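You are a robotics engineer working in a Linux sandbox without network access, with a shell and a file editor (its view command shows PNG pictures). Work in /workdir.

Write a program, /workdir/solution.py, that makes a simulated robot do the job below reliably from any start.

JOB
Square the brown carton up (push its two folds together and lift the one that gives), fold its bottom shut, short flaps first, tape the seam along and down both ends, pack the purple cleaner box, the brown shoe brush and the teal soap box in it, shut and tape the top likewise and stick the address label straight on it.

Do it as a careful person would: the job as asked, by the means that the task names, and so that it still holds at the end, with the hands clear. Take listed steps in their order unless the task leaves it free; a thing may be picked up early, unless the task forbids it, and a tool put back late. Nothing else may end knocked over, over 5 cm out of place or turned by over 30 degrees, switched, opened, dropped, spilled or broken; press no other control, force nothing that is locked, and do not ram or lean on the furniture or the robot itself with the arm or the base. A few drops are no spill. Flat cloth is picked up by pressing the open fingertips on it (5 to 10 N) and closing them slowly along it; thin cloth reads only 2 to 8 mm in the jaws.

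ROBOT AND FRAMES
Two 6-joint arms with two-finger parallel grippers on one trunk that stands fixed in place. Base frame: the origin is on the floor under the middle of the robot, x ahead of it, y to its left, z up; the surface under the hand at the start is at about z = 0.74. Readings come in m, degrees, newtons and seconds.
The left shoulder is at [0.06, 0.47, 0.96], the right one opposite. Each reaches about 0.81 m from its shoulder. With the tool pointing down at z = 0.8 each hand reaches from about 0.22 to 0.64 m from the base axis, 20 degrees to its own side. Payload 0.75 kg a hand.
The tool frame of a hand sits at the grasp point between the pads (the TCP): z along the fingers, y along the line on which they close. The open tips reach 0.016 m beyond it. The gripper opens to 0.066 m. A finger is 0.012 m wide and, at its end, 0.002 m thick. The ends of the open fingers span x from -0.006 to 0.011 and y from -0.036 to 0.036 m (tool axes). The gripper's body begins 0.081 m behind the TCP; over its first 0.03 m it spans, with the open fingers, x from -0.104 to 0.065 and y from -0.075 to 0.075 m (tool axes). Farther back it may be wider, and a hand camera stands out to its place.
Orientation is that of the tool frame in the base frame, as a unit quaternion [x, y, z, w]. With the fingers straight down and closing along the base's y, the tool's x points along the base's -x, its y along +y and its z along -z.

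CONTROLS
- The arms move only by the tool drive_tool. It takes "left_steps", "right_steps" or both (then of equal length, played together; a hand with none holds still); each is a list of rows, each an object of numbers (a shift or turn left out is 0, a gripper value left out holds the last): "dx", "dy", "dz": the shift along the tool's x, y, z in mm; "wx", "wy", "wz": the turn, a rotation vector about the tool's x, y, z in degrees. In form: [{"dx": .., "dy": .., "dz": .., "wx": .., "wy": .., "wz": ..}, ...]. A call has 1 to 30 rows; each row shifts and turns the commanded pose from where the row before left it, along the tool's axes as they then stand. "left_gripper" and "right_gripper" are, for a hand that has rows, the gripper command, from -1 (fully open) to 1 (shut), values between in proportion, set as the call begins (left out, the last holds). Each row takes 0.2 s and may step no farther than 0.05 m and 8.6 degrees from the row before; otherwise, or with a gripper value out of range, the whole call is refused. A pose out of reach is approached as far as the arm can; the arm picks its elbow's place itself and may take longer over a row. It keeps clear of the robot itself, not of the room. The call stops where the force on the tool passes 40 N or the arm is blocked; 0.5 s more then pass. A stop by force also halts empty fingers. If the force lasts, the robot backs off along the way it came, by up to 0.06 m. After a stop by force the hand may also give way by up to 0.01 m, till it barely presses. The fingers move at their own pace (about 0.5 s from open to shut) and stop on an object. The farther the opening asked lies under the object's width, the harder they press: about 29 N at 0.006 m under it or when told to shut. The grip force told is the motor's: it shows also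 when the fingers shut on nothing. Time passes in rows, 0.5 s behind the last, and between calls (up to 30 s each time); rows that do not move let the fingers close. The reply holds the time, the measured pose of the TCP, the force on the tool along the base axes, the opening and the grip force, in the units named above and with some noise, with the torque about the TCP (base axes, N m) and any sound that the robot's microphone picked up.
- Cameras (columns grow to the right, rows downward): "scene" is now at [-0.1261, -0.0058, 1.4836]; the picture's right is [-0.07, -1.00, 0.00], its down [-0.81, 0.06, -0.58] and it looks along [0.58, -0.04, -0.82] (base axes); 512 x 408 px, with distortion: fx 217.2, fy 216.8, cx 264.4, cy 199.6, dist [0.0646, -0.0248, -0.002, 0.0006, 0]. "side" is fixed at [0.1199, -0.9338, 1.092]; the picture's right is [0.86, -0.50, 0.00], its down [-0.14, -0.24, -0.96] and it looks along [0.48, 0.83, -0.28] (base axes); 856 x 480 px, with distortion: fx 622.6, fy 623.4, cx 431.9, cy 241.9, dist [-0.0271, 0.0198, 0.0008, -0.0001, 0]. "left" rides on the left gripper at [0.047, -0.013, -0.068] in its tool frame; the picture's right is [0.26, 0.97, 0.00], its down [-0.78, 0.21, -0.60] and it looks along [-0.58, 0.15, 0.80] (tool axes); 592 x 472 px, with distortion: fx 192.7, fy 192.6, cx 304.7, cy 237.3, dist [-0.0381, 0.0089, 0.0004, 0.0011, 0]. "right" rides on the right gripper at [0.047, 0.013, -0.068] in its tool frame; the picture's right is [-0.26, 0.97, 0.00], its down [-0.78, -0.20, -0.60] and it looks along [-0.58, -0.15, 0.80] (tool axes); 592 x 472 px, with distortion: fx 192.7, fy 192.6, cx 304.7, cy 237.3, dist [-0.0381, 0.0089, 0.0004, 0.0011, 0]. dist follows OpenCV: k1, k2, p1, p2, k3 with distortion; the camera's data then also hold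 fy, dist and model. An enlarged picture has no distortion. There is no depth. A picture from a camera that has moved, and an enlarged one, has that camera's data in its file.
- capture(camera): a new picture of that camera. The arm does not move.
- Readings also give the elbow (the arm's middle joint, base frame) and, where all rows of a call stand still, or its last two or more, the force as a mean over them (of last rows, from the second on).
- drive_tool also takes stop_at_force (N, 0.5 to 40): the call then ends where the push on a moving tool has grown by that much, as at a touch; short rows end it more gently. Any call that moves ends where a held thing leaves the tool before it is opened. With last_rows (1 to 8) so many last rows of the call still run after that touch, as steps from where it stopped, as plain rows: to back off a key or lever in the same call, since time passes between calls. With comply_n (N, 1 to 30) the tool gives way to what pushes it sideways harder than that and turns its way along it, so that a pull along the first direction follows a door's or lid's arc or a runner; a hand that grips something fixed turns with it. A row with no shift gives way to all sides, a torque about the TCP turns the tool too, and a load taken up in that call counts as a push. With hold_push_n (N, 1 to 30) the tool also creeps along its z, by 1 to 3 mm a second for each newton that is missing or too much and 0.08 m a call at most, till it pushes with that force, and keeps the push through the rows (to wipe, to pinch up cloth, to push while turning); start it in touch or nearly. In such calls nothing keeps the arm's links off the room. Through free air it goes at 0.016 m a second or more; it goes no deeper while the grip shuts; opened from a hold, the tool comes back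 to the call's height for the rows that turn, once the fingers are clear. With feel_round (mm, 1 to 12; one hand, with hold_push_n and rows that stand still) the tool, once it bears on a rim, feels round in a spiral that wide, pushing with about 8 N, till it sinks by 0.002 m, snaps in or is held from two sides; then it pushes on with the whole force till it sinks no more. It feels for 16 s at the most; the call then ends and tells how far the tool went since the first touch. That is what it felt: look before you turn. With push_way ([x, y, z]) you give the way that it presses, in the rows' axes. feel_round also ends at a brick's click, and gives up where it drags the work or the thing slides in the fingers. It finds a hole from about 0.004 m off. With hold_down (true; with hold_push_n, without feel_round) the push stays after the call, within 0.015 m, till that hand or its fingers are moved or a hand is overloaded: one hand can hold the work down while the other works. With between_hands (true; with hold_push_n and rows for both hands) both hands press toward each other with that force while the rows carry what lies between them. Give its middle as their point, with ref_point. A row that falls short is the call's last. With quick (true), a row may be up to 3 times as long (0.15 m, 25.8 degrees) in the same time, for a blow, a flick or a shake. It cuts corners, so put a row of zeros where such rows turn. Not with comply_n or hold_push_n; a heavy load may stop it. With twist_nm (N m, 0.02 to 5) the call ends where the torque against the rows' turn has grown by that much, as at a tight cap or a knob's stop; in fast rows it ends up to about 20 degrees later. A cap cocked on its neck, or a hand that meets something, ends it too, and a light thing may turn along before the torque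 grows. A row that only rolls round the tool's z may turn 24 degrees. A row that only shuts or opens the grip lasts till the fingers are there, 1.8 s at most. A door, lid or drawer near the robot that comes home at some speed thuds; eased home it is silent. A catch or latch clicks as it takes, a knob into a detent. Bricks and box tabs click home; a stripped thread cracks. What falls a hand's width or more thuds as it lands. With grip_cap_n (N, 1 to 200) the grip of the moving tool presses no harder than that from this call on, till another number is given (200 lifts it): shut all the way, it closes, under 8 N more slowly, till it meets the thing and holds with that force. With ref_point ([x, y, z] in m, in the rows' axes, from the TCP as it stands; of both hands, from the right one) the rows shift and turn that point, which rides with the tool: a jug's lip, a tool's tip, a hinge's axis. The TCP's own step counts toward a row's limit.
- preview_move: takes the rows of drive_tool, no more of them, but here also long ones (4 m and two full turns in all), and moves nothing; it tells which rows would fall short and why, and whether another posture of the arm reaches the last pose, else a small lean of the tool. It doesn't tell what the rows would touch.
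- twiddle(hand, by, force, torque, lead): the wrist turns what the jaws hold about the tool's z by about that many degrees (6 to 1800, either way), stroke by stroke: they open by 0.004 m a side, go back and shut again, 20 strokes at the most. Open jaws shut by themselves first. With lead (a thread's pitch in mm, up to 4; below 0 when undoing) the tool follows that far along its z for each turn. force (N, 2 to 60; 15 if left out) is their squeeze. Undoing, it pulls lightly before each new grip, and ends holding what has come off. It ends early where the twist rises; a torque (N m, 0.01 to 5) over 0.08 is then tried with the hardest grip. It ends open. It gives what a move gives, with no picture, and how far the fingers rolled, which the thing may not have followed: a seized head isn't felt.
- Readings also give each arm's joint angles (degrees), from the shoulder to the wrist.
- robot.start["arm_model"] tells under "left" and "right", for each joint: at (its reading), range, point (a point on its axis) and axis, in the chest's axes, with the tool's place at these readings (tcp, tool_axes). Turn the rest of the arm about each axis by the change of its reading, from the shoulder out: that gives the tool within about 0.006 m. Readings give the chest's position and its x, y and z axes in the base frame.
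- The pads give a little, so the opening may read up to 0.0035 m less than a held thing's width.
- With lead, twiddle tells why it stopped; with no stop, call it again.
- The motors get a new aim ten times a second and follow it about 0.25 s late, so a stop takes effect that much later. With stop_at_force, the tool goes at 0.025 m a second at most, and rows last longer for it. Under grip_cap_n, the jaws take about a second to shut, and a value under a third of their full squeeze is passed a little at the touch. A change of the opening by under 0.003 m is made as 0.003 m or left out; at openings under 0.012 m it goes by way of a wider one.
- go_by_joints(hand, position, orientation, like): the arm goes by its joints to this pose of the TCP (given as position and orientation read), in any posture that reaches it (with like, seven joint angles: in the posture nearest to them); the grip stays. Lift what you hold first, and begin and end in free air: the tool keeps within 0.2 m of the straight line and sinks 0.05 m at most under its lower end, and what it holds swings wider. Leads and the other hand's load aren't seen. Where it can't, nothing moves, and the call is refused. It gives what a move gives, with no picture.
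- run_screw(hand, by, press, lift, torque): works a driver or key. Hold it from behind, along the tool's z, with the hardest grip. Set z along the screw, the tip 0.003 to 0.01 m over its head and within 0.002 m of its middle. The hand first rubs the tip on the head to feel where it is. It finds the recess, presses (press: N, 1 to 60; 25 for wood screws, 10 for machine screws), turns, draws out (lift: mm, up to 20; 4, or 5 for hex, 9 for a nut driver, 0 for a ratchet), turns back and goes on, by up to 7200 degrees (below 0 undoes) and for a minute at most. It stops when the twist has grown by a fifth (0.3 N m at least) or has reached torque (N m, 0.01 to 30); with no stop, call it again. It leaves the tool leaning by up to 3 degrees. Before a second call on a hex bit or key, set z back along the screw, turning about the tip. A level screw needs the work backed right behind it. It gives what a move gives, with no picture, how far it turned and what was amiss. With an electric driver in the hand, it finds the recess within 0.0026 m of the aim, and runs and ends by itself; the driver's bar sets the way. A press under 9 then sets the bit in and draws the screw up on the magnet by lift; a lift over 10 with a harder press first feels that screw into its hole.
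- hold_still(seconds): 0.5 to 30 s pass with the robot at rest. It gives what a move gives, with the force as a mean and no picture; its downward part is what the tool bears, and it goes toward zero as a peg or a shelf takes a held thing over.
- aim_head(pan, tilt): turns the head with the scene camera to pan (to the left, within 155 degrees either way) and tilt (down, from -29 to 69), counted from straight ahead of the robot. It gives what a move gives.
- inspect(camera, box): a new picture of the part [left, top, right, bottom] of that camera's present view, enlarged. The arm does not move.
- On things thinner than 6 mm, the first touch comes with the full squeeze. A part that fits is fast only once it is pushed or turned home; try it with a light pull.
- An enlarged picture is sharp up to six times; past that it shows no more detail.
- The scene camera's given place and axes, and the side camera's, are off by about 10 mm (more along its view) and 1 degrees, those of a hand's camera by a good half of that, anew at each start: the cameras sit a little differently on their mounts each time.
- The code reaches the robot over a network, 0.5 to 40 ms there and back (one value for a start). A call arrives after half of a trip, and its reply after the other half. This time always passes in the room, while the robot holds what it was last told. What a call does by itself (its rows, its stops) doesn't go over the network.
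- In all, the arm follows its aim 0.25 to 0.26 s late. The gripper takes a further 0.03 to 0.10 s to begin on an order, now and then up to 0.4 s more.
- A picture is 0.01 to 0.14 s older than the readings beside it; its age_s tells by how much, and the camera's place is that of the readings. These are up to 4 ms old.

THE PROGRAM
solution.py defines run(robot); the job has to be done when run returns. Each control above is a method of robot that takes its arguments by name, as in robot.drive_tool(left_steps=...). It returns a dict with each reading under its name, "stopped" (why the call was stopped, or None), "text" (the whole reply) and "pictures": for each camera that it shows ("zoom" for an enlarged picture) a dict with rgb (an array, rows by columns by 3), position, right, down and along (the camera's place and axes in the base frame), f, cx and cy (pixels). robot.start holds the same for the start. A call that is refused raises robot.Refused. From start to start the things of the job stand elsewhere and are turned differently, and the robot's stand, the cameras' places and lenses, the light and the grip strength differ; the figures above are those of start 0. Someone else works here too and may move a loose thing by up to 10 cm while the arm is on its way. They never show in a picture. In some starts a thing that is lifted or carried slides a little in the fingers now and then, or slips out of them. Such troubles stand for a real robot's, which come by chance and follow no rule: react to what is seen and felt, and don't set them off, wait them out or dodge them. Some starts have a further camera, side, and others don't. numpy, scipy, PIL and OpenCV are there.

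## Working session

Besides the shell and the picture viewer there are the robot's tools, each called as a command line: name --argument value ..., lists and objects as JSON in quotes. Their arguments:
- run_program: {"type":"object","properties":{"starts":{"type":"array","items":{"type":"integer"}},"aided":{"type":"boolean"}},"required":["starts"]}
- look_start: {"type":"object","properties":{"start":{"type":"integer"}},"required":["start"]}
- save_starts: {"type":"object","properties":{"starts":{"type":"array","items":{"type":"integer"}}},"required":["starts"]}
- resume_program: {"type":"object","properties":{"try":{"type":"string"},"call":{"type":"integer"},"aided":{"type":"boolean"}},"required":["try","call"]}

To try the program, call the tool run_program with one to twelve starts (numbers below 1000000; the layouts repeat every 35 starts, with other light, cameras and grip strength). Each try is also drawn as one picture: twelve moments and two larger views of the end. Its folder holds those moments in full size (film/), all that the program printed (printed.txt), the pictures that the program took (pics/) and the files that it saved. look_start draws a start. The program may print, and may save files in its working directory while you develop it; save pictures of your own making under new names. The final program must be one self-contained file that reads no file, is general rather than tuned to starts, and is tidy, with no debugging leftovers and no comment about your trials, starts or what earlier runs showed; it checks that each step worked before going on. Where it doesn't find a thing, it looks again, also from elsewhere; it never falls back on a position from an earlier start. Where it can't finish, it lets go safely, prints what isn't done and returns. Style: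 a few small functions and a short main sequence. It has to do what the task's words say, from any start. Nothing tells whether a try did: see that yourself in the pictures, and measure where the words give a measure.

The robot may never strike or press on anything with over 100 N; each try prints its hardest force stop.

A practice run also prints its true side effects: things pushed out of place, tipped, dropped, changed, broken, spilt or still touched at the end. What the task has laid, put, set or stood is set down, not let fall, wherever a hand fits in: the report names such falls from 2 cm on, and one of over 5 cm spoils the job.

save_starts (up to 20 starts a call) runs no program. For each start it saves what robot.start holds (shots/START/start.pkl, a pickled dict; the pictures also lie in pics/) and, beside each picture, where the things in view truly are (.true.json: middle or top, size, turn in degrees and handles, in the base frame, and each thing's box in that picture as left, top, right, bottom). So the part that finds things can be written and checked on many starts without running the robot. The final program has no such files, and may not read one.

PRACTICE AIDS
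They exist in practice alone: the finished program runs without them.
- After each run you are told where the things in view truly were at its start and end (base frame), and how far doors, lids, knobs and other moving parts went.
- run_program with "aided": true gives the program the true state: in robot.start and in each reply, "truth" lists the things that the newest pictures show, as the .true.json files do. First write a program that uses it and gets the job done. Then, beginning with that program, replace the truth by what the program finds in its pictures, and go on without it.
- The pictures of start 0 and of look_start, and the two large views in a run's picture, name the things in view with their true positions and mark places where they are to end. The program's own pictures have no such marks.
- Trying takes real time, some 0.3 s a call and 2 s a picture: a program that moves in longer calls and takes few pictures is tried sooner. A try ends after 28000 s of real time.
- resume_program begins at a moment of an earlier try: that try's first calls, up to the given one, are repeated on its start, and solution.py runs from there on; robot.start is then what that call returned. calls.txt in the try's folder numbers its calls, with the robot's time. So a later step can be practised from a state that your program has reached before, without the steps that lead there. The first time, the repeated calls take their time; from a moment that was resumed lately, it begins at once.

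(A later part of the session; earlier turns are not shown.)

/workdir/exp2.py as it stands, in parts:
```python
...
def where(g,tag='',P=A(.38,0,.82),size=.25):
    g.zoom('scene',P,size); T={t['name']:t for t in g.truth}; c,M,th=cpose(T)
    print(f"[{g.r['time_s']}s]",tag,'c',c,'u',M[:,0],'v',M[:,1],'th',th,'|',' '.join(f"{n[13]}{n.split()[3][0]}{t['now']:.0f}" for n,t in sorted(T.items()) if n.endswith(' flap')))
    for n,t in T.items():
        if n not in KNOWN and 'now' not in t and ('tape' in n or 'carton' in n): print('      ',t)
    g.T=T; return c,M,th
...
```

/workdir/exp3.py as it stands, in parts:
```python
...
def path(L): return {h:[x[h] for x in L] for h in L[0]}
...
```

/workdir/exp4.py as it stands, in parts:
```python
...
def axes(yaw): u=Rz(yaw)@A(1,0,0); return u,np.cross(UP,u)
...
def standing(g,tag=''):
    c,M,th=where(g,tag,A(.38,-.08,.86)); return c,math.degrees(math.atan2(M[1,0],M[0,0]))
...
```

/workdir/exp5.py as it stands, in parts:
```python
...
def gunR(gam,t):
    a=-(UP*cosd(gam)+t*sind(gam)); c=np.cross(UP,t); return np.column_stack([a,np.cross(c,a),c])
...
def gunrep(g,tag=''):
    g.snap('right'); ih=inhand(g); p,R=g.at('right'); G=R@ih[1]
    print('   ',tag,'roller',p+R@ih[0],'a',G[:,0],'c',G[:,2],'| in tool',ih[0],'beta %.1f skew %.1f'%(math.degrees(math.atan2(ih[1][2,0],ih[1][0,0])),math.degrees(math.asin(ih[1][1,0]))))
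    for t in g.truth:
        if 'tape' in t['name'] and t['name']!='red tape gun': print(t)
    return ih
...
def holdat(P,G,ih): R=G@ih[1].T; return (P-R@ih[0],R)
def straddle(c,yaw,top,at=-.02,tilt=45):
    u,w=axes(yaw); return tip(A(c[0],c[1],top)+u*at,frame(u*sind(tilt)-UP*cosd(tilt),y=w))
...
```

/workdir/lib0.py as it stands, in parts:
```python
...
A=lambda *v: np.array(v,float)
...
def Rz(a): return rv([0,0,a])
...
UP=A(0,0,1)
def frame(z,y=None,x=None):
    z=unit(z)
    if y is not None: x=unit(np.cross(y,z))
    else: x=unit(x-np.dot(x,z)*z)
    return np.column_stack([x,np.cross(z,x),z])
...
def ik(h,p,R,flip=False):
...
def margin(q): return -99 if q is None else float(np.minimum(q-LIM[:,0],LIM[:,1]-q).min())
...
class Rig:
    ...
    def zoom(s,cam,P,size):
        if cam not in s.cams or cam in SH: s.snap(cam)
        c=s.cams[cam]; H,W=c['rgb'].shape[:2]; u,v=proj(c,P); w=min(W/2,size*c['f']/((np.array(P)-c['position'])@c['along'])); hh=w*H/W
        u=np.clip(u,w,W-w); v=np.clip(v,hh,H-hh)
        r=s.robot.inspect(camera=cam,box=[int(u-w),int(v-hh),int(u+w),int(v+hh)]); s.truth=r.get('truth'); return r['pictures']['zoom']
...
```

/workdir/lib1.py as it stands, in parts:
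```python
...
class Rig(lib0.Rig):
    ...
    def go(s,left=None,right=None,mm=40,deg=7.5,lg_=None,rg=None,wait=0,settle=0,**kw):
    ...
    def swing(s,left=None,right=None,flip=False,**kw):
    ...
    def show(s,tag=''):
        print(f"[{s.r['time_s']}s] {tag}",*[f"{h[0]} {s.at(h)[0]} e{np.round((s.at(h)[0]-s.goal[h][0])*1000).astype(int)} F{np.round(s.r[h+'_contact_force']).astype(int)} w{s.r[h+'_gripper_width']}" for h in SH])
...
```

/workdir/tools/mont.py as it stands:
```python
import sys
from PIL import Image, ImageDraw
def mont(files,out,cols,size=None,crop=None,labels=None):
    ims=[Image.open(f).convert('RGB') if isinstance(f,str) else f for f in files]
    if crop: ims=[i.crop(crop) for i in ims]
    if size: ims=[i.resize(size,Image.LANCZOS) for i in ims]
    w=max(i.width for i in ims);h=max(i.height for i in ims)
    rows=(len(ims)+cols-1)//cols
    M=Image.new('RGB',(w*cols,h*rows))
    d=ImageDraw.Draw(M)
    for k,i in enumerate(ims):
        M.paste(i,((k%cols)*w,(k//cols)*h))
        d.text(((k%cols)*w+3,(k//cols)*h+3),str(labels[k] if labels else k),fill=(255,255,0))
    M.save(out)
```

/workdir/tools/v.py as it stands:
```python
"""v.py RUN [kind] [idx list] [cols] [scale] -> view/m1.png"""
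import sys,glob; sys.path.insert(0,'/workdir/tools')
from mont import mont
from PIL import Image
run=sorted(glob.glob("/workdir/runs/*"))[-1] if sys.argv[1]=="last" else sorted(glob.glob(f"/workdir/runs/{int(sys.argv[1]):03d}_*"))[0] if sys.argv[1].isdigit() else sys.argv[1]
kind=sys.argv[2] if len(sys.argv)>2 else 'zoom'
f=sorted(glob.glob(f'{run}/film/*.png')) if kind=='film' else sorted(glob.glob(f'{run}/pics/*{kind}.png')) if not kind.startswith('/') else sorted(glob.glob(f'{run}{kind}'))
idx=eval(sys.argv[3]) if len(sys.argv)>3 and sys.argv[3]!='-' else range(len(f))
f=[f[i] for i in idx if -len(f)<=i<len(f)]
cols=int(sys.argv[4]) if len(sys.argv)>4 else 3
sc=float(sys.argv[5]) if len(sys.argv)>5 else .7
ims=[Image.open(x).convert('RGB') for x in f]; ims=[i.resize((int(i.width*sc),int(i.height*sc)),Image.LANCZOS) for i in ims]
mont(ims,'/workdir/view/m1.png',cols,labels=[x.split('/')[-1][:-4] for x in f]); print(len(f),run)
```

View /workdir/view/m1.png

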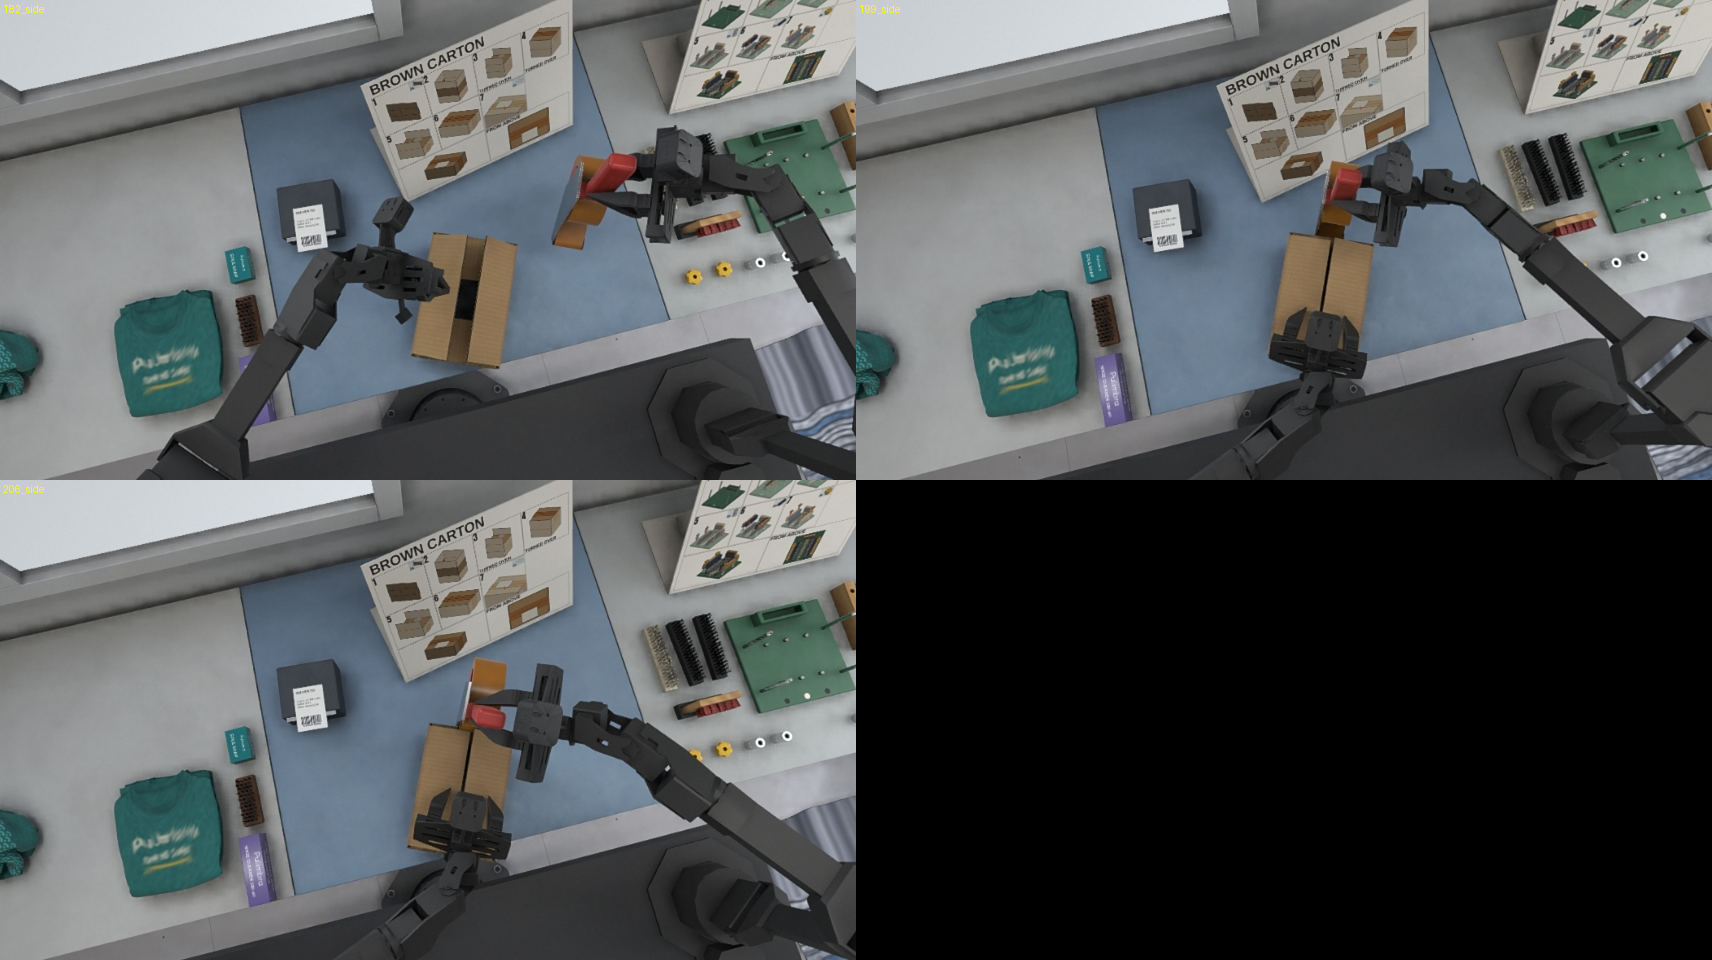

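```bash
cd /workdir
cat > solution.py <<'E'
import sys
sys.path.insert(0,'/workdir')
from exp5 import *
@guard
def run(robot):
    g=Rig(robot); c,yaw=standing(g,'start'); u,w=axes(yaw); c[2]=.911; ih=gunrep(g)
    H=lambda a,z,gam:holdat(c+u*a+UP*z,gunR(gam,-u),ih)
    def see(t):
        g.show(t); gunrep(g,t); where(g,t,c+u*.03,.2); g.zoom('side',c+u*.05,.16)
    S=lambda z,at=-.0:straddle(c,yaw,.911+z,at,35)
    g.go(left=(g.goal['left'][0]+UP*.02,None),lg_=gap(.05)); g.swing(left=S(.07)); g.go(left=S(.0),mm=12); g.go(lg_=gap(.025),wait=1); g.go(left=S(-.025),mm=6); see('held')
    g.go(right=[holdat(c+u*.165-w*.15+UP*.02,gunR(0,-u),ih),H(.165,.02,0),H(.155,-.06,0)],settle=1)
    g.go(right=H(.114,-.06,0),mm=6); see('touch')
    g.go(right=H(.114,-.005,0),mm=8); see('rim')
    g.go(right=[H(.115,.006,0),H(.108,.010,3),H(.09,.004,8),H(.07,0,10)],mm=6); see('top')
E
```

```text
(no output)
```

resume_program --try "039_start5" --call 147 --aided true

```text
start 5: the program ran to its end; ended at 222 s after 25 calls; force stops 0; side effects: pk carton front bottom is still touched; pk gun is still touched; pk carton back bottom is still touched; picture: runs/041_start5/film.png
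truly, at the start (base frame, m): brown carton middle [0.474, -0.001, 0.742], turned -88.0 degrees; purple cleaner box middle [0.288, 0.168, 0.761], turned -93.0 degrees; brown carton inside top [0.434, -0.002, 0.818], turned -88.0 degrees; brown shoe brush middle [0.436, 0.203, 0.756], turned -80.0 degrees; teal soap box middle [0.297, 0.042, 0.754], turned -168.0 degrees; address label middle [0.595, 0.175, 0.815], turned -94.0 degrees; brown carton front bottom flap middle [0.39, -0.003, 0.742], turned to 0.0 degrees (shut 90.0, open 0.0); brown carton back bottom flap middle [0.394, -0.153, 0.751], turned to 0.0 degrees (shut 90.0, open 0.0); brown carton left bottom flap middle [0.393, 0.032, 0.748], turned to 0.0 degrees (shut 90.0, open 0.0); brown carton left wall middle [0.473, 0.034, 0.748], turned to 2.0 degrees (shut 90.0, open 0.0); brown carton back wall middle [0.478, -0.151, 0.751], turned to 178.0 degrees (shut 90.0, open 0.0); label feeder middle [0.633, 0.172, 0.777], turned -94.0 degrees; brown carton left top flap middle [0.553, 0.036, 0.748], turned to 0.0 degrees (shut 90.0, open 0.0); brown carton front top flap middle [0.557, 0.001, 0.742], turned to 0.0 degrees (shut 90.0, open 0.0); brown carton back top flap middle [0.561, -0.149, 0.751], turned to 0.0 degrees (shut 90.0, open 0.0); folded teal t-shirt middle [0.428, 0.513, 0.771], turned -89.0 degrees
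truly, at the end (base frame, m): brown carton middle [0.348, -0.157, 0.861], turned -24.0 degrees; purple cleaner box middle [0.309, 0.352, 0.761], turned 179.0 degrees; brown carton inside top [0.379, -0.087, 0.901], turned -24.0 degrees; brown shoe brush middle [0.449, 0.349, 0.756], turned 1.0 degrees; teal soap box middle [0.568, 0.348, 0.754], turned -179.0 degrees; address label middle [0.595, 0.175, 0.815], turned -94.0 degrees; brown carton front bottom flap middle [0.363, -0.123, 0.911], turned to 83.4 degrees (shut 90.0, open 0.0); brown carton back bottom flap middle [0.391, -0.05, 0.911], turned to 84.2 degrees (shut 90.0, open 0.0); brown carton left bottom flap middle [0.31, -0.055, 0.9], turned to 95.4 degrees (shut 90.0, open 0.0); red tape gun middle [0.48, -0.138, 1.064], turned -23.0 degrees; brown carton right bottom flap middle [0.444, -0.117, 0.899], turned to 96.1 degrees (shut 90.0, open 0.0); brown carton back wall middle [0.406, -0.015, 0.861], turned to 88.5 degrees (shut 90.0, open 0.0); brown carton left wall middle [0.275, -0.041, 0.861], turned to 91.5 degrees (shut 90.0, open 0.0); brown carton right wall middle [0.479, -0.132, 0.861], turned to 91.5 degrees (shut 90.0, open 0.0); brown carton front top flap middle [0.348, -0.156, 0.778], turned to 1.8 degrees (shut 90.0, open 0.0); brown carton back top flap middle [0.406, -0.016, 0.778], turned to 0.7 degrees (shut 90.0, open 0.0)
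truly, parts that move: brown carton front bottom flap turns from 90 (shut) to 0 (open) degrees: 0 at the start, 0 to 83.4 on the way, 83.4 at the end; brown carton back bottom flap turns from 90 (shut) to 0 (open) degrees: 0 at the start, 0 to 84.2 on the way, 84.2 at the end; brown carton left bottom flap turns from 90 (shut) to 0 (open) degrees: 0 at the start, 0 to 95.4 on the way, 95.4 at the end; brown carton left wall turns from 90 (shut) to 0 (open) degrees: 2 at the start, 2 to 91.6 on the way, 91.5 at the end; brown carton back wall turns from 90 (shut) to 0 (open) degrees: 178 at the start, 88.4 to 178 on the way, 88.5 at the end; brown carton left top flap turns from 90 (shut) to 0 (open) degrees: 0 at the start, 0 to 0 on the way, 0 at the end; brown carton front top flap turns from 90 (shut) to 0 (open) degrees: 0 at the start, 0 to 1.8 on the way, 1.8 at the end; brown carton back top flap turns from 90 (shut) to 0 (open) degrees: 0 at the start, 0 to 1.8 on the way, 0.7 at the end
state from /workdir/runs/039_start5/rig.pkl
[200.9s] start c [ 0.376 -0.087  0.861] u [ 0.915 -0.403  0.001] v [ 0.002  0.001 -1.   ] th 91.6 | bb53 bt0 fb53 lb95 rb96 rt0
     roller [ 0.43  -0.289  0.921] a [-0.044 -0.038 -0.998] c [-0.415 -0.908  0.053] | in tool [0.173 0.052 0.098] beta 29.9 skew 4.9
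[209.5s] held l [ 0.367 -0.088  0.932] e[ 0 -5 33] F[-1 -5 15] w0.0234 r [ 0.47  -0.295  1.123] e[ 2 -9 -7] F[ 9  1 -3] w0.0217
    held roller [ 0.429 -0.291  0.922] a [-0.044 -0.048 -0.998] c [-0.42  -0.905  0.062] | in tool [0.174 0.051 0.096] beta 29.3 skew 4.7
[209.5s] held c [ 0.377 -0.086  0.861] u [ 0.914 -0.405  0.   ] v [-0.    -0.001 -1.   ] th 91.5 | bb83 bt1 fb83 ft2 lb95 rb96
[214.8s] touch l [ 0.367 -0.088  0.931] e[ 0 -5 32] F[-2 -2 15] w0.0234 r [ 0.517 -0.15   1.052] e[ 5 -4 -1] F[20  6 -3] w0.0217
    touch roller [ 0.49  -0.139  0.85 ] a [ 0.029 -0.011 -1.   ] c [-0.396 -0.918 -0.002] | in tool [0.172 0.051 0.098] beta 30.1 skew 4.4
[214.8s] touch c [ 0.377 -0.086  0.861] u [ 0.913 -0.407 -0.   ] v [-0.  0. -1.] th 91.5 | bb84 bt1 fb83 ft2 lb95 rb96
[217.1s] rim l [ 0.367 -0.088  0.931] e[ 0 -5 32] F[ 0  0 14] w0.0234 r [ 0.515 -0.15   1.107] e[ 2 -4 -1] F[  4   1 -13] w0.0217
    rim roller [ 0.49  -0.142  0.902] a [ 0.039 -0.021 -0.999] c [-0.394 -0.919  0.004] | in tool [0.175 0.049 0.098] beta 30.0 skew 3.9
[217.1s] rim c [ 0.377 -0.086  0.861] u [ 0.913 -0.407 -0.   ] v [-0.  0. -1.] th 91.5 | bb84 bt1 fb83 ft2 lb95 rb96
[221.6s] top l [ 0.367 -0.088  0.931] e[ 0 -5 32] F[-2  1 14] w0.0234 r [ 0.448 -0.122  1.117] e[ 9 -8  1] F[20  7 -1] w0.0234
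    top roller [ 0.483 -0.138  0.914] a [ 0.33  -0.133 -0.934] c [-0.393 -0.92  -0.007] | in tool [0.178 0.028 0.103] beta 30.9 skew -2.4
[221.6s] top c [ 0.377 -0.086  0.861] u [ 0.914 -0.406  0.   ] v [ 0.001  0.001 -1.   ] th 91.5 | bb84 bt1 fb83 ft2 lb95 rb96
```

```bash
cd /workdir; python tools/v.py 041 zoom "[1,2,3,4,7,8]" 3 .8
```

```text
6 /workdir/runs/041_start5
```

View /workdir/view/m1.png

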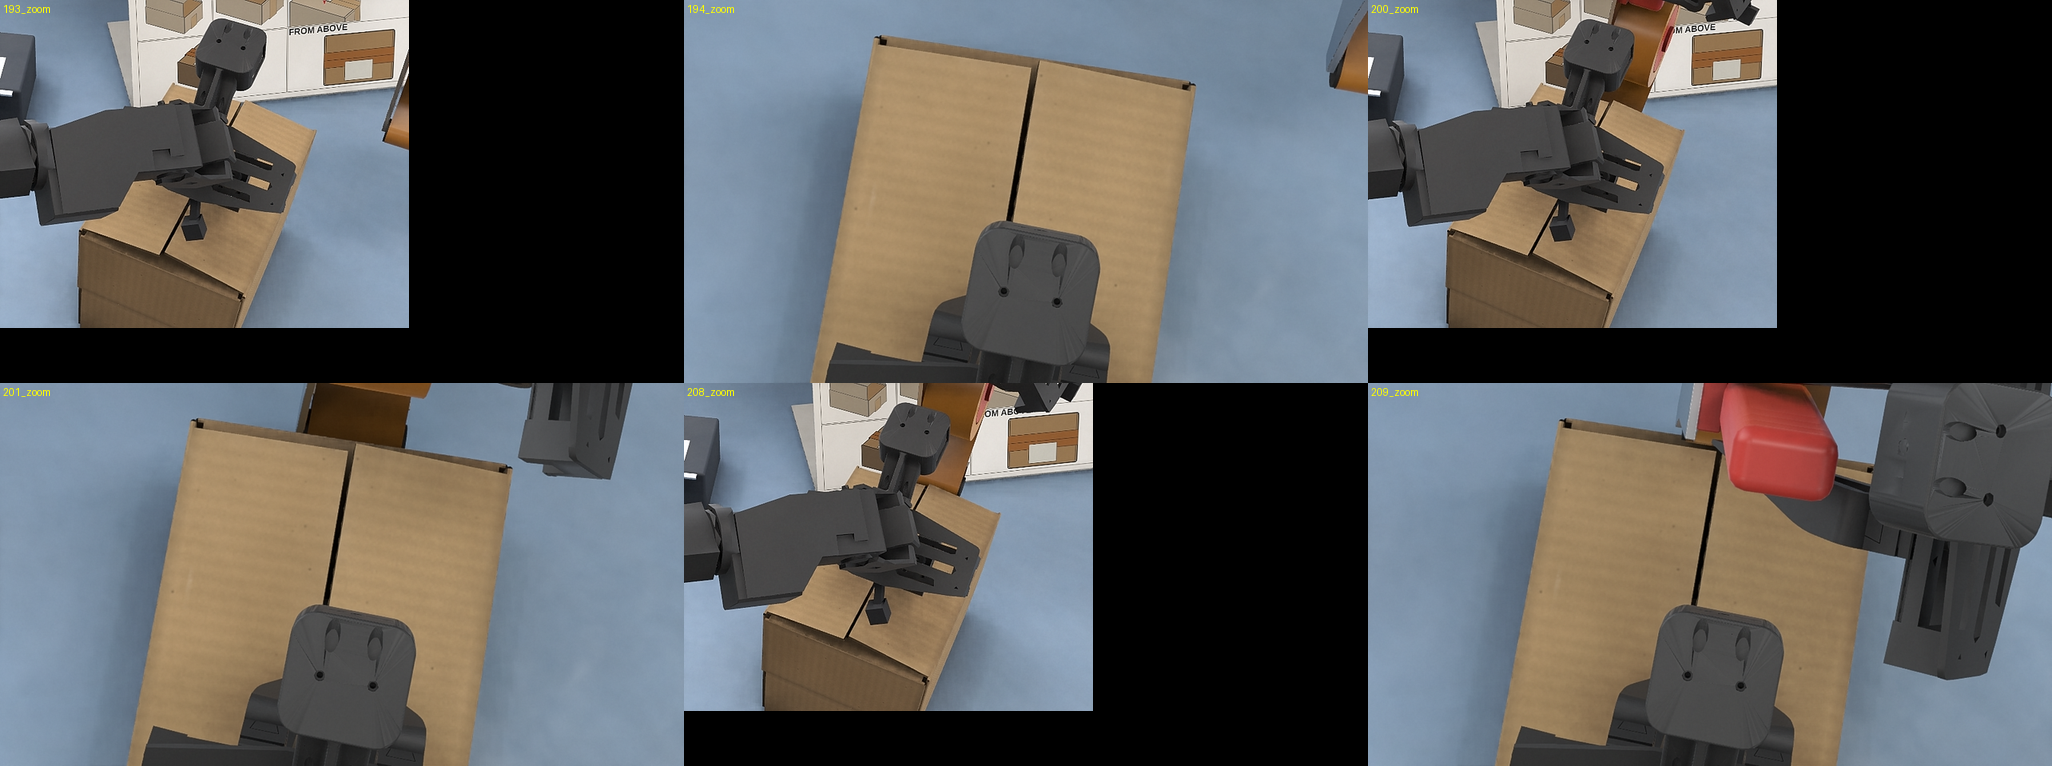

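```bash
cd /workdir; tail -22 runs/038*/printed.txt | cut -c1-220; python tools/v.py 041 right "[2,3,4,5]" 2 1
```

```text
state from /workdir/runs/033_start5/rig.pkl
[114.0s] start c [ 0.409 -0.012  0.861] u [ 0.03 -1.   -0.  ] v [-0.001  0.    -1.   ] th 90.3 | bb-1 fb-0 ft0 lb-1 lt0 rb1 rt0
[118.8s] pre c [ 0.408 -0.013  0.861] u [ 0.03 -1.    0.  ] v [ 0.001 -0.    -1.   ] th 90.3 | bb-1 bt1 fb-0 lb-1 lt0 rb1 rt0
[122.6s] in l [0.406 0.117 0.854] e[ 1 -4  6] F[ 4 -5  8] w0.0661 r [ 0.414 -0.136  0.856] e[ 1 10  8] F[ 7 12 13] w0.0661
[122.6s] in c [ 0.408 -0.01   0.861] u [ 0.026 -1.    -0.   ] v [-0.001  0.    -1.   ] th 89.4 | bb-1 bt1 ft2 lb158 lt0 rb159 rt0
[134.5s] off c [ 0.407 -0.016  0.861] u [ 0.023 -1.    -0.   ] v [ 0.002  0.    -1.   ] th 89.3 | bb-1 bt0 fb-0 lb96 lt0 rb96 rt0
[134.5s] start c [ 0.407 -0.016  0.861] u [ 0.023 -1.    -0.   ] v [ 0.002  0.    -1.   ] th 89.3 | bb-1 bt0 fb-0 lb96 lt0 rb96 rt0
[143.0s] pinched c [ 0.409 -0.016  0.861] u [ 0.011 -1.     0.001] v [ 0.001 -0.001 -1.   ] th 90.0 | bb0 bt0 fb0 ft1 lb96 rb96 rt0
[146.6s] turned c [ 0.373 -0.087  0.876] u [ 0.919 -0.395 -0.024] v [-0.042 -0.035 -0.999] th 92.0 | bb1 bt0 fb1 ft1 lb96 rb96 rt0
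[151.6s] start c [ 0.375 -0.088  0.861] u [ 0.92  -0.391  0.001] v [ 0.001 -0.    -1.   ] th 92.2 | bb-0 bt1 fb1 ft1 lb96 rb96 rt0
[163.4s] pre c [ 0.375 -0.089  0.861] u [ 0.92  -0.391 -0.001] v [-0.001  0.    -1.   ] th 92.2 | bb-0 bt1 fb1 ft1 lb96 lt0 rb96
[165.2s]  l [ 0.413 -0.015  0.979] e[10  9  2] F[-12  19  -2] w0.0 r [ 0.349 -0.155  0.976] e[ 1 -2  0] F[-10 -15   1] w0.0
[165.2s] 20 c [ 0.377 -0.084  0.861] u [ 0.916 -0.402  0.001] v [ 0.001 -0.001 -1.   ] th 92.3 | bb14 bt2 fb15 ft1 lb96 rb96 rt0
[166.8s]  l [ 0.401 -0.046  0.957] e[12  9  4] F[-13  21   1] w0.0 r [ 0.363 -0.124  0.955] e[ 2 -2  2] F[-10 -14   4] w0.0
[166.8s] 60 c [ 0.377 -0.084  0.861] u [ 0.916 -0.402  0.001] v [ 0.001 -0.001 -1.   ] th 92.3 | bb50 bt2 fb57 ft1 lb96 rb96 rt0
[168.4s]  l [ 0.396 -0.059  0.931] e[10  5  7] F[ 8 -2  9] w0.0 r [ 0.368 -0.114  0.927] e[ 3 -1  4] F[ 2 -3  9] w0.0
[168.4s] 90 c [ 0.377 -0.085  0.861] u [ 0.915 -0.402  0.001] v [ 0.001 -0.    -1.   ] th 92.0 | bb79 bt2 fb86 ft1 lb96 rb96 rt0
[178.1s]  l [ 0.395 -0.061  0.918] e[ 9  1 14] F[ 4  1 12] w0.0 r [ 0.369 -0.113  0.921] e[ 4  1 16] F[-2 -4 17] w0.0
[178.1s] held c [ 0.378 -0.083  0.861] u [ 0.916 -0.401  0.001] v [ 0.001 -0.001 -1.   ] th 92.2 | bb90 bt3 fb90 ft-0 lb96 rb96 rt0
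[179.6s] off c [ 0.374 -0.087  0.861] u [ 0.916 -0.402  0.001] v [ 0.001 -0.    -1.   ] th 92.1 | bb53 bt0 fb53 ft2 lb96 rb96 rt0
3 /workdir/runs/041_start5
```

View /workdir/view/m1.png

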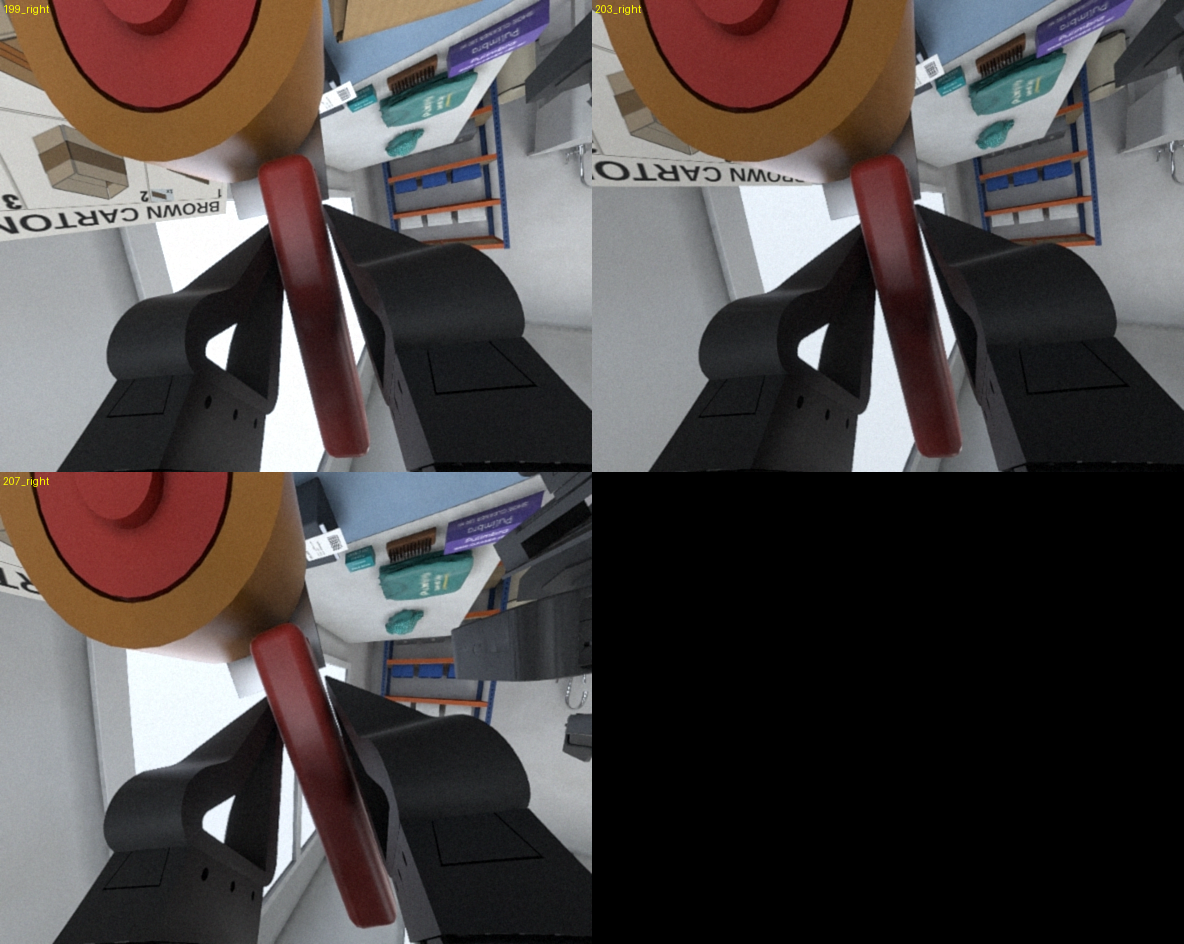

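```bash
cd /workdir; cat > solution.py <<'E'
import sys
sys.path.insert(0,'/workdir')
from exp5 import *
@guard
def run(robot):
    g=Rig(robot); c,yaw=standing(g,'start'); u,w=axes(yaw); c[2]=.911; ih=gunrep(g)
    H=lambda a,z,gam:holdat(c+u*a+UP*z,gunR(gam,-u),ih)
    def see(t):
        g.show(t); gunrep(g,t); where(g,t,c+u*.03,.2); g.zoom('side',c+u*.03,.2)
    S=lambda z,at=-.04:straddle(c,yaw,.911+z,at,35)
    g.go(left=(g.goal['left'][0]+UP*.02,None),lg_=gap(.05)); g.swing(left=S(.07)); g.go(left=S(.0),mm=12); g.go(lg_=gap(.02),wait=1); g.go(left=S(-.045),mm=6); see('held')
    g.go(right=[holdat(c+u*.165-w*.15+UP*.02,gunR(0,-u),ih),H(.165,.02,0),H(.155,-.06,0)],settle=1)
    g.go(right=H(.114,-.06,0),mm=6); g.go(right=H(.114,.0,0),mm=8); see('rim')
    g.go(right=[H(.116,.024,0),H(.1,.024,0),H(.1,.0,0),H(.06,0,0)],mm=6); see('top')
    g.go(right=H(.06,.04,0),mm=8); see('lifted')
    g.go(right=H(.06,.0,0),mm=8)
    g.go(left=[S(0),S(.05,-.1),(S(.08,-.1)[0]+w*.15,None)],mm=20); see('free')
E
```

```text
(no output)
```

resume_program --try "039_start5" --call 147 --aided true

```text
start 5: the program ran to its end; ended at 230 s after 31 calls; force stops 0; side effects: pk gun is still touched; picture: runs/042_start5/film.png
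truly, at the start (base frame, m): brown carton middle [0.474, -0.001, 0.742], turned -88.0 degrees; purple cleaner box middle [0.288, 0.168, 0.761], turned -93.0 degrees; brown carton inside top [0.434, -0.002, 0.818], turned -88.0 degrees; brown shoe brush middle [0.436, 0.203, 0.756], turned -80.0 degrees; teal soap box middle [0.297, 0.042, 0.754], turned -168.0 degrees; address label middle [0.595, 0.175, 0.815], turned -94.0 degrees; brown carton front bottom flap middle [0.39, -0.003, 0.742], turned to 0.0 degrees (shut 90.0, open 0.0); brown carton back bottom flap middle [0.394, -0.153, 0.751], turned to 0.0 degrees (shut 90.0, open 0.0); brown carton left bottom flap middle [0.393, 0.032, 0.748], turned to 0.0 degrees (shut 90.0, open 0.0); brown carton left wall middle [0.473, 0.034, 0.748], turned to 2.0 degrees (shut 90.0, open 0.0); brown carton back wall middle [0.478, -0.151, 0.751], turned to 178.0 degrees (shut 90.0, open 0.0); label feeder middle [0.633, 0.172, 0.777], turned -94.0 degrees; brown carton left top flap middle [0.553, 0.036, 0.748], turned to 0.0 degrees (shut 90.0, open 0.0); brown carton front top flap middle [0.557, 0.001, 0.742], turned to 0.0 degrees (shut 90.0, open 0.0); brown carton back top flap middle [0.561, -0.149, 0.751], turned to 0.0 degrees (shut 90.0, open 0.0); folded teal t-shirt middle [0.428, 0.513, 0.771], turned -89.0 degrees
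truly, at the end (base frame, m): brown carton middle [0.342, -0.162, 0.861], turned -29.0 degrees; purple cleaner box middle [0.309, 0.352, 0.761], turned 179.0 degrees; brown carton inside top [0.379, -0.095, 0.901], turned -29.0 degrees; brown shoe brush middle [0.449, 0.349, 0.756], turned 1.0 degrees; teal soap box middle [0.568, 0.348, 0.754], turned -179.0 degrees; address label middle [0.595, 0.175, 0.815], turned -94.0 degrees; red tape gun middle [0.476, -0.135, 1.061], turned -173.0 degrees; brown carton left bottom flap middle [0.313, -0.056, 0.9], turned to 95.3 degrees (shut 90.0, open 0.0); brown carton back bottom flap middle [0.393, -0.058, 0.907], turned to 90.3 degrees (shut 90.0, open 0.0); brown carton left wall middle [0.279, -0.039, 0.861], turned to 91.9 degrees (shut 90.0, open 0.0); brown carton back wall middle [0.412, -0.025, 0.861], turned to 88.1 degrees (shut 90.0, open 0.0); brown carton right bottom flap middle [0.441, -0.13, 0.899], turned to 96.1 degrees (shut 90.0, open 0.0); brown carton front bottom flap middle [0.36, -0.128, 0.907], turned to 89.9 degrees (shut 90.0, open 0.0); brown carton right wall middle [0.475, -0.147, 0.861], turned to 91.9 degrees (shut 90.0, open 0.0); brown carton left top flap middle [0.279, -0.039, 0.782], turned to 0.0 degrees (shut 90.0, open 0.0); brown carton back top flap middle [0.411, -0.026, 0.778], turned to 1.2 degrees (shut 90.0, open 0.0)
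truly, parts that move: brown carton front bottom flap turns from 90 (shut) to 0 (open) degrees: 0 at the start, 0 to 89.9 on the way, 89.9 at the end; brown carton back bottom flap turns from 90 (shut) to 0 (open) degrees: 0 at the start, 0 to 90.3 on the way, 90.3 at the end; brown carton left bottom flap turns from 90 (shut) to 0 (open) degrees: 0 at the start, 0 to 95.4 on the way, 95.3 at the end; brown carton left wall turns from 90 (shut) to 0 (open) degrees: 2 at the start, 2 to 92.2 on the way, 91.9 at the end; brown carton back wall turns from 90 (shut) to 0 (open) degrees: 178 at the start, 87.7 to 178 on the way, 88.1 at the end; brown carton left top flap turns from 90 (shut) to 0 (open) degrees: 0 at the start, 0 to 0 on the way, 0 at the end; brown carton front top flap turns from 90 (shut) to 0 (open) degrees: 0 at the start, -0.1 to 8.2 on the way, 2.8 at the end; brown carton back top flap turns from 90 (shut) to 0 (open) degrees: 0 at the start, 0 to 1.2 on the way, 1.2 at the end
state from /workdir/runs/039_start5/rig.pkl
[200.9s] start c [ 0.376 -0.087  0.861] u [ 0.915 -0.403  0.001] v [ 0.002  0.001 -1.   ] th 91.6 | bb53 bt0 fb53 lb95 rb96 rt0
     roller [ 0.43  -0.289  0.921] a [-0.044 -0.038 -0.998] c [-0.415 -0.908  0.053] | in tool [0.173 0.052 0.098] beta 29.9 skew 4.9
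[210.1s] held l [ 0.33  -0.08   0.943] e[ -1 -13  63] F[ -4 -12  36] w0.0196 r [ 0.47  -0.295  1.123] e[ 2 -9 -7] F[10  1 -3] w0.0217
    held roller [ 0.429 -0.289  0.922] a [-0.044 -0.038 -0.998] c [-0.42  -0.906  0.052] | in tool [0.172 0.052 0.098] beta 29.9 skew 4.9
[210.1s] held c [ 0.375 -0.095  0.861] u [ 0.907 -0.422  0.   ] v [ 0.001  0.002 -1.   ] th 91.9 | bb68 fb73 ft8 lb95 lt0 rb96
[217.8s] rim l [ 0.33  -0.08   0.943] e[ -1 -13  63] F[-3 -6 34] w0.0192 r [ 0.516 -0.15   1.113] e[ 3 -4  0] F[  4  -1 -11] w0.0217
    rim roller [ 0.489 -0.142  0.91 ] a [ 0.029 -0.021 -0.999] c [-0.4   -0.917  0.007] | in tool [0.174 0.049 0.097] beta 29.8 skew 3.9
[217.8s] rim c [ 0.375 -0.095  0.861] u [ 0.906 -0.423 -0.   ] v [ 0.001  0.003 -1.   ] th 92.0 | bb68 fb73 ft8 lb95 lt0 rb96
[222.3s] top l [ 0.33  -0.08   0.943] e[ -1 -13  63] F[-5 -4 33] w0.0192 r [ 0.471 -0.134  1.121] e[  8 -10   8] F[20  4  2] w0.0238
    top roller [ 0.484 -0.136  0.915] a [ 0.225 -0.066 -0.972] c [-0.388 -0.921 -0.027] | in tool [0.178 0.021 0.104] beta 31.1 skew -4.1
[222.3s] top c [ 0.375 -0.095  0.861] u [ 0.905 -0.425 -0.001] v [ 0.001  0.003 -1.   ] th 92.0 | bb68 fb73 ft8 lb95 lt0 rb96
[224.1s] lifted l [ 0.332 -0.078  0.941] e[  1 -11  62] F[-3 -1 31] w0.0196 r [ 0.462 -0.125  1.155] e[-1 -1  2] F[  0   0 -13] w0.0217
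    lifted roller [ 0.428 -0.113  0.948] a [-0.003  0.012 -1.   ] c [-0.399 -0.917 -0.009] | in tool [0.178 0.052 0.099] beta 30.3 skew 5.1
[224.1s] lifted c [ 0.376 -0.096  0.861] u [ 0.877 -0.481 -0.001] v [-0.001 -0.001 -1.   ] th 92.2 | bb70 fb74 ft3 lb95 lt0 rb96
   ! ['heard: rip']
[229.7s] free l [0.337 0.097 1.017] e[ 1  2 13] F[  6 -13   2] w0.0199 r [ 0.465 -0.125  1.125] e[ 2 -1 12] F[2 1 7] w0.022
    free roller [ 0.426 -0.115  0.921] a [-0.033 -0.006 -0.999] c [-0.419 -0.908  0.019] | in tool [0.18  0.056 0.088] beta 27.1 skew 6.0
[229.7s] free c [ 0.377 -0.093  0.861] u [ 0.875 -0.484 -0.001] v [-0.     0.002 -1.   ] th 91.9 | bb90 bt1 fb90 lb95 lt0 rb96
```

```bash
cd /workdir; python tools/v.py 042 zoom "[1,2,7,8,9,10]" 3 .75
```

```text
6 /workdir/runs/042_start5
```

View /workdir/view/m1.png

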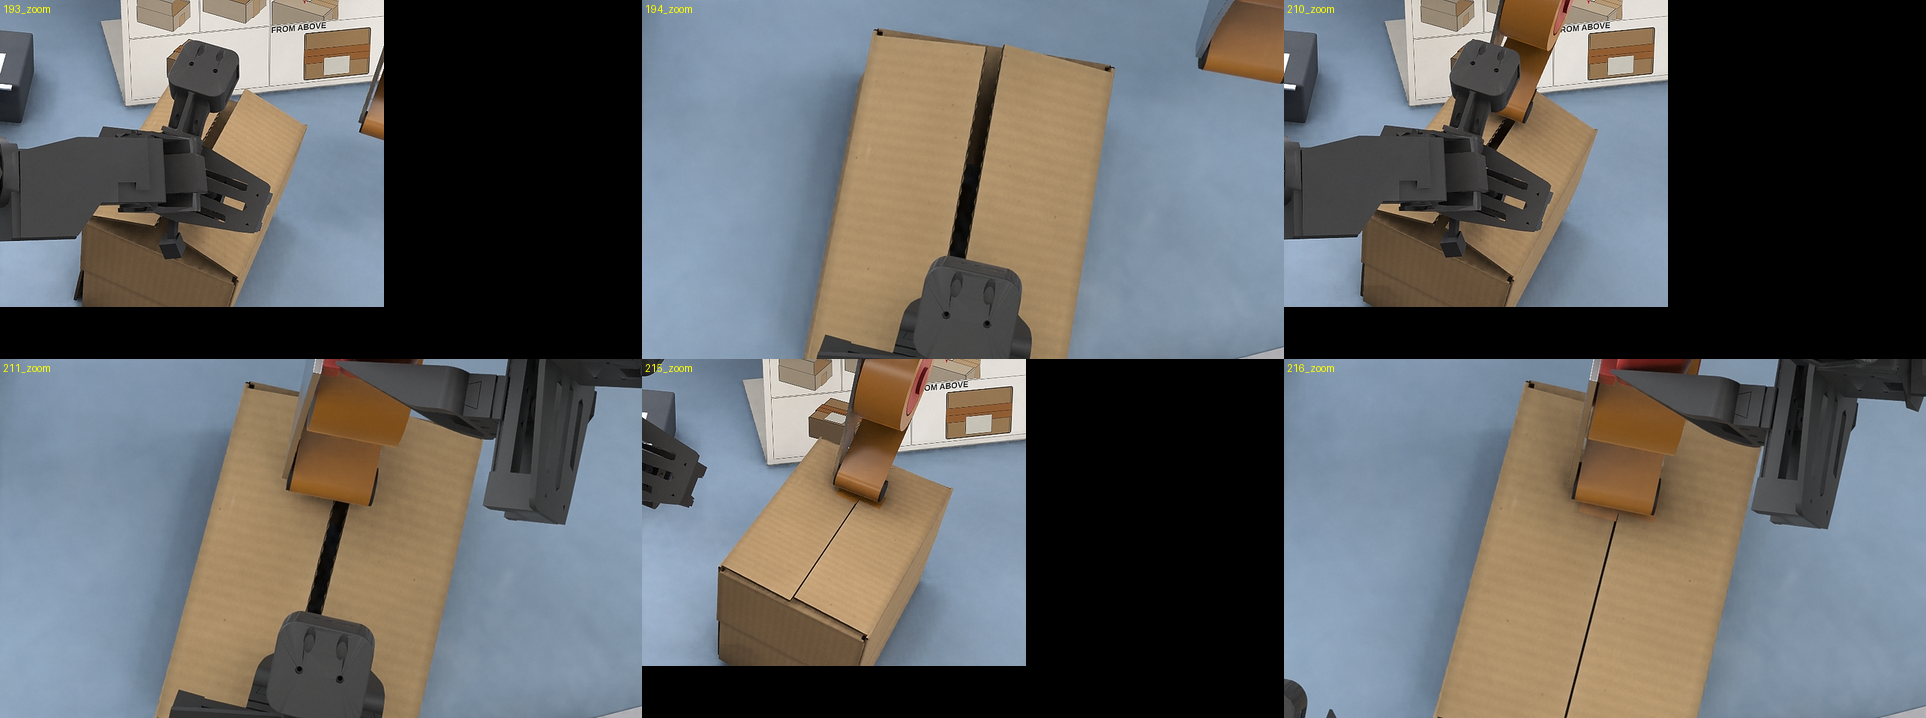

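```bash
cd /workdir; tail -12 runs/042*/calls.txt | cut -c1-150; cat >> lib1.py <<'E'
def eye(h,P,frm,roll=None):
    """tool pose that puts the hand camera at frm looking at P"""
    s=1 if h=='right' else -1; C=np.column_stack([A(-.26*s,.97,0),A(-.78,-.205*s,-.6),A(-.58,-.15*s,.8)]); C=Rot.from_matrix(C).as_matrix()
    best=None
    for a in (range(0,360,20) if roll is None else [roll]):
        R=frame(np.array(P)-frm,y=A(0,0,1.)+1e-3)@Rz(a)@C.T; p=frm-R@A(.047,.013*s,-.068); m=margin(ik(h,p,R))
        sc=min(m,15)+20*(-R[2,2])-(50 if p[2]<.8 else 0)
        if best is None or sc>best[0]: best=(sc,p,R)
    return best[1:]
E
cat > solution.py <<'E'
import sys
sys.path.insert(0,'/workdir')
from exp5 import *
@guard
def run(robot):
    g=Rig(robot); c,yaw=standing(g,'start'); u,w=axes(yaw); c[2]=.911; ih=gunrep(g)
    H=lambda a,z,gam:holdat(c+u*a+UP*z,gunR(gam,-u),ih)
    def see(t):
        g.show(t); gunrep(g,t); where(g,t,c+u*.0,.2); g.zoom('side',c+u*.0,.2)
    g.swing(left=eye('left',c+u*.11-UP*.02,c+u*.2+w*.15+UP*.1)); g.zoom('left',c+u*.11-UP*.02,.1)
    g.go(right=H(.0,0,20),mm=8); see('mid'); g.zoom('left',c+u*.11-UP*.02,.1)
    g.go(right=H(-.09,0,50),mm=8); see('end'); g.zoom('left',c+u*.11-UP*.02,.1)
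E
```

```text
167 222.3 s capture
168 222.3 s inspect
169 222.4 s inspect
170 224.1 s drive_tool
171 224.2 s capture
172 224.2 s inspect
173 224.2 s inspect
174 226.0 s drive_tool
175 229.7 s drive_tool
176 229.8 s capture
177 229.8 s inspect
178 229.8 s inspect
```

resume_program --try "042_start5" --call 178 --aided true

```text
start 5: the program ran to its end; ended at 230 s after 3 calls; force stops 0; side effects: pk gun is still touched; picture: runs/043_start5/film.png
truly, at the start (base frame, m): brown carton middle [0.474, -0.001, 0.742], turned -88.0 degrees; purple cleaner box middle [0.288, 0.168, 0.761], turned -93.0 degrees; brown carton inside top [0.434, -0.002, 0.818], turned -88.0 degrees; brown shoe brush middle [0.436, 0.203, 0.756], turned -80.0 degrees; teal soap box middle [0.297, 0.042, 0.754], turned -168.0 degrees; address label middle [0.595, 0.175, 0.815], turned -94.0 degrees; brown carton front bottom flap middle [0.39, -0.003, 0.742], turned to 0.0 degrees (shut 90.0, open 0.0); brown carton back bottom flap middle [0.394, -0.153, 0.751], turned to 0.0 degrees (shut 90.0, open 0.0); brown carton left bottom flap middle [0.393, 0.032, 0.748], turned to 0.0 degrees (shut 90.0, open 0.0); brown carton left wall middle [0.473, 0.034, 0.748], turned to 2.0 degrees (shut 90.0, open 0.0); brown carton back wall middle [0.478, -0.151, 0.751], turned to 178.0 degrees (shut 90.0, open 0.0); label feeder middle [0.633, 0.172, 0.777], turned -94.0 degrees; brown carton left top flap middle [0.553, 0.036, 0.748], turned to 0.0 degrees (shut 90.0, open 0.0); brown carton front top flap middle [0.557, 0.001, 0.742], turned to 0.0 degrees (shut 90.0, open 0.0); brown carton back top flap middle [0.561, -0.149, 0.751], turned to 0.0 degrees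 (shut 90.0, open 0.0); folded teal t-shirt middle [0.428, 0.513, 0.771], turned -89.0 degrees
truly, at the end (base frame, m): brown carton middle [0.342, -0.162, 0.861], turned -29.0 degrees; purple cleaner box middle [0.309, 0.352, 0.761], turned 179.0 degrees; brown carton inside top [0.379, -0.095, 0.901], turned -29.0 degrees; brown shoe brush middle [0.449, 0.349, 0.756], turned 1.0 degrees; teal soap box middle [0.568, 0.348, 0.754], turned -179.0 degrees; address label middle [0.595, 0.175, 0.815], turned -94.0 degrees; red tape gun middle [0.476, -0.135, 1.061], turned -173.0 degrees; brown carton left bottom flap middle [0.313, -0.056, 0.9], turned to 95.3 degrees (shut 90.0, open 0.0); brown carton back bottom flap middle [0.393, -0.058, 0.907], turned to 90.3 degrees (shut 90.0, open 0.0); brown carton left wall middle [0.279, -0.039, 0.861], turned to 91.9 degrees (shut 90.0, open 0.0); brown carton back wall middle [0.412, -0.025, 0.861], turned to 88.1 degrees (shut 90.0, open 0.0); brown carton right bottom flap middle [0.441, -0.13, 0.899], turned to 96.1 degrees (shut 90.0, open 0.0); brown carton front bottom flap middle [0.36, -0.128, 0.907], turned to 89.9 degrees (shut 90.0, open 0.0); brown carton right wall middle [0.475, -0.147, 0.861], turned to 91.9 degrees (shut 90.0, open 0.0); brown carton left top flap middle [0.279, -0.039, 0.782], turned to 0.0 degrees (shut 90.0, open 0.0); brown carton back top flap middle [0.411, -0.026, 0.778], turned to 1.2 degrees (shut 90.0, open 0.0)
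truly, parts that move: brown carton front bottom flap turns from 90 (shut) to 0 (open) degrees: 0 at the start, 0 to 89.9 on the way, 89.9 at the end; brown carton back bottom flap turns from 90 (shut) to 0 (open) degrees: 0 at the start, 0 to 90.3 on the way, 90.3 at the end; brown carton left bottom flap turns from 90 (shut) to 0 (open) degrees: 0 at the start, 0 to 95.4 on the way, 95.3 at the end; brown carton left wall turns from 90 (shut) to 0 (open) degrees: 2 at the start, 2 to 92.2 on the way, 91.9 at the end; brown carton back wall turns from 90 (shut) to 0 (open) degrees: 178 at the start, 87.7 to 178 on the way, 88.1 at the end; brown carton left top flap turns from 90 (shut) to 0 (open) degrees: 0 at the start, 0 to 0 on the way, 0 at the end; brown carton front top flap turns from 90 (shut) to 0 (open) degrees: 0 at the start, -0.1 to 8.2 on the way, 2.8 at the end; brown carton back top flap turns from 90 (shut) to 0 (open) degrees: 0 at the start, 0 to 1.2 on the way, 1.2 at the end
state from /workdir/runs/042_start5/rig.pkl
[229.8s] start c [ 0.377 -0.093  0.861] u [ 0.875 -0.484 -0.001] v [-0.     0.002 -1.   ] th 91.9 | bb90 bt1 fb90 lb95 lt0 rb96
     roller [ 0.426 -0.115  0.921] a [-0.033 -0.006 -0.999] c [-0.419 -0.908  0.019] | in tool [0.18  0.056 0.089] beta 27.1 skew 6.0
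HALT swing left None
```

```bash
cd /workdir; python - <<'E'
from exp5 import *
c=A(.377,-.093,.911); u,w=axes(-29)
for a,b,z in((.2,.2,.1),(.18,.22,.05),(.18,.25,.05),(.2,.28,.08)):
    p,R=eye('left',c+u*.11-UP*.02,c+u*a+w*b+UP*z); print(a,b,z,p,R[:,2],ik('left',p,R))
E
```

```text
0.2 0.2 0.1 [ 0.591 -0.059  0.969] [-0.333 -0.25  -0.909] None
0.18 0.22 0.05 [ 0.584 -0.043  0.935] [-0.431 -0.408 -0.805] None
0.18 0.25 0.05 [ 0.6   -0.019  0.938] [-0.434 -0.44  -0.786] None
0.2 0.28 0.08 [0.631 0.001 0.963] [-0.412 -0.388 -0.824] None
```

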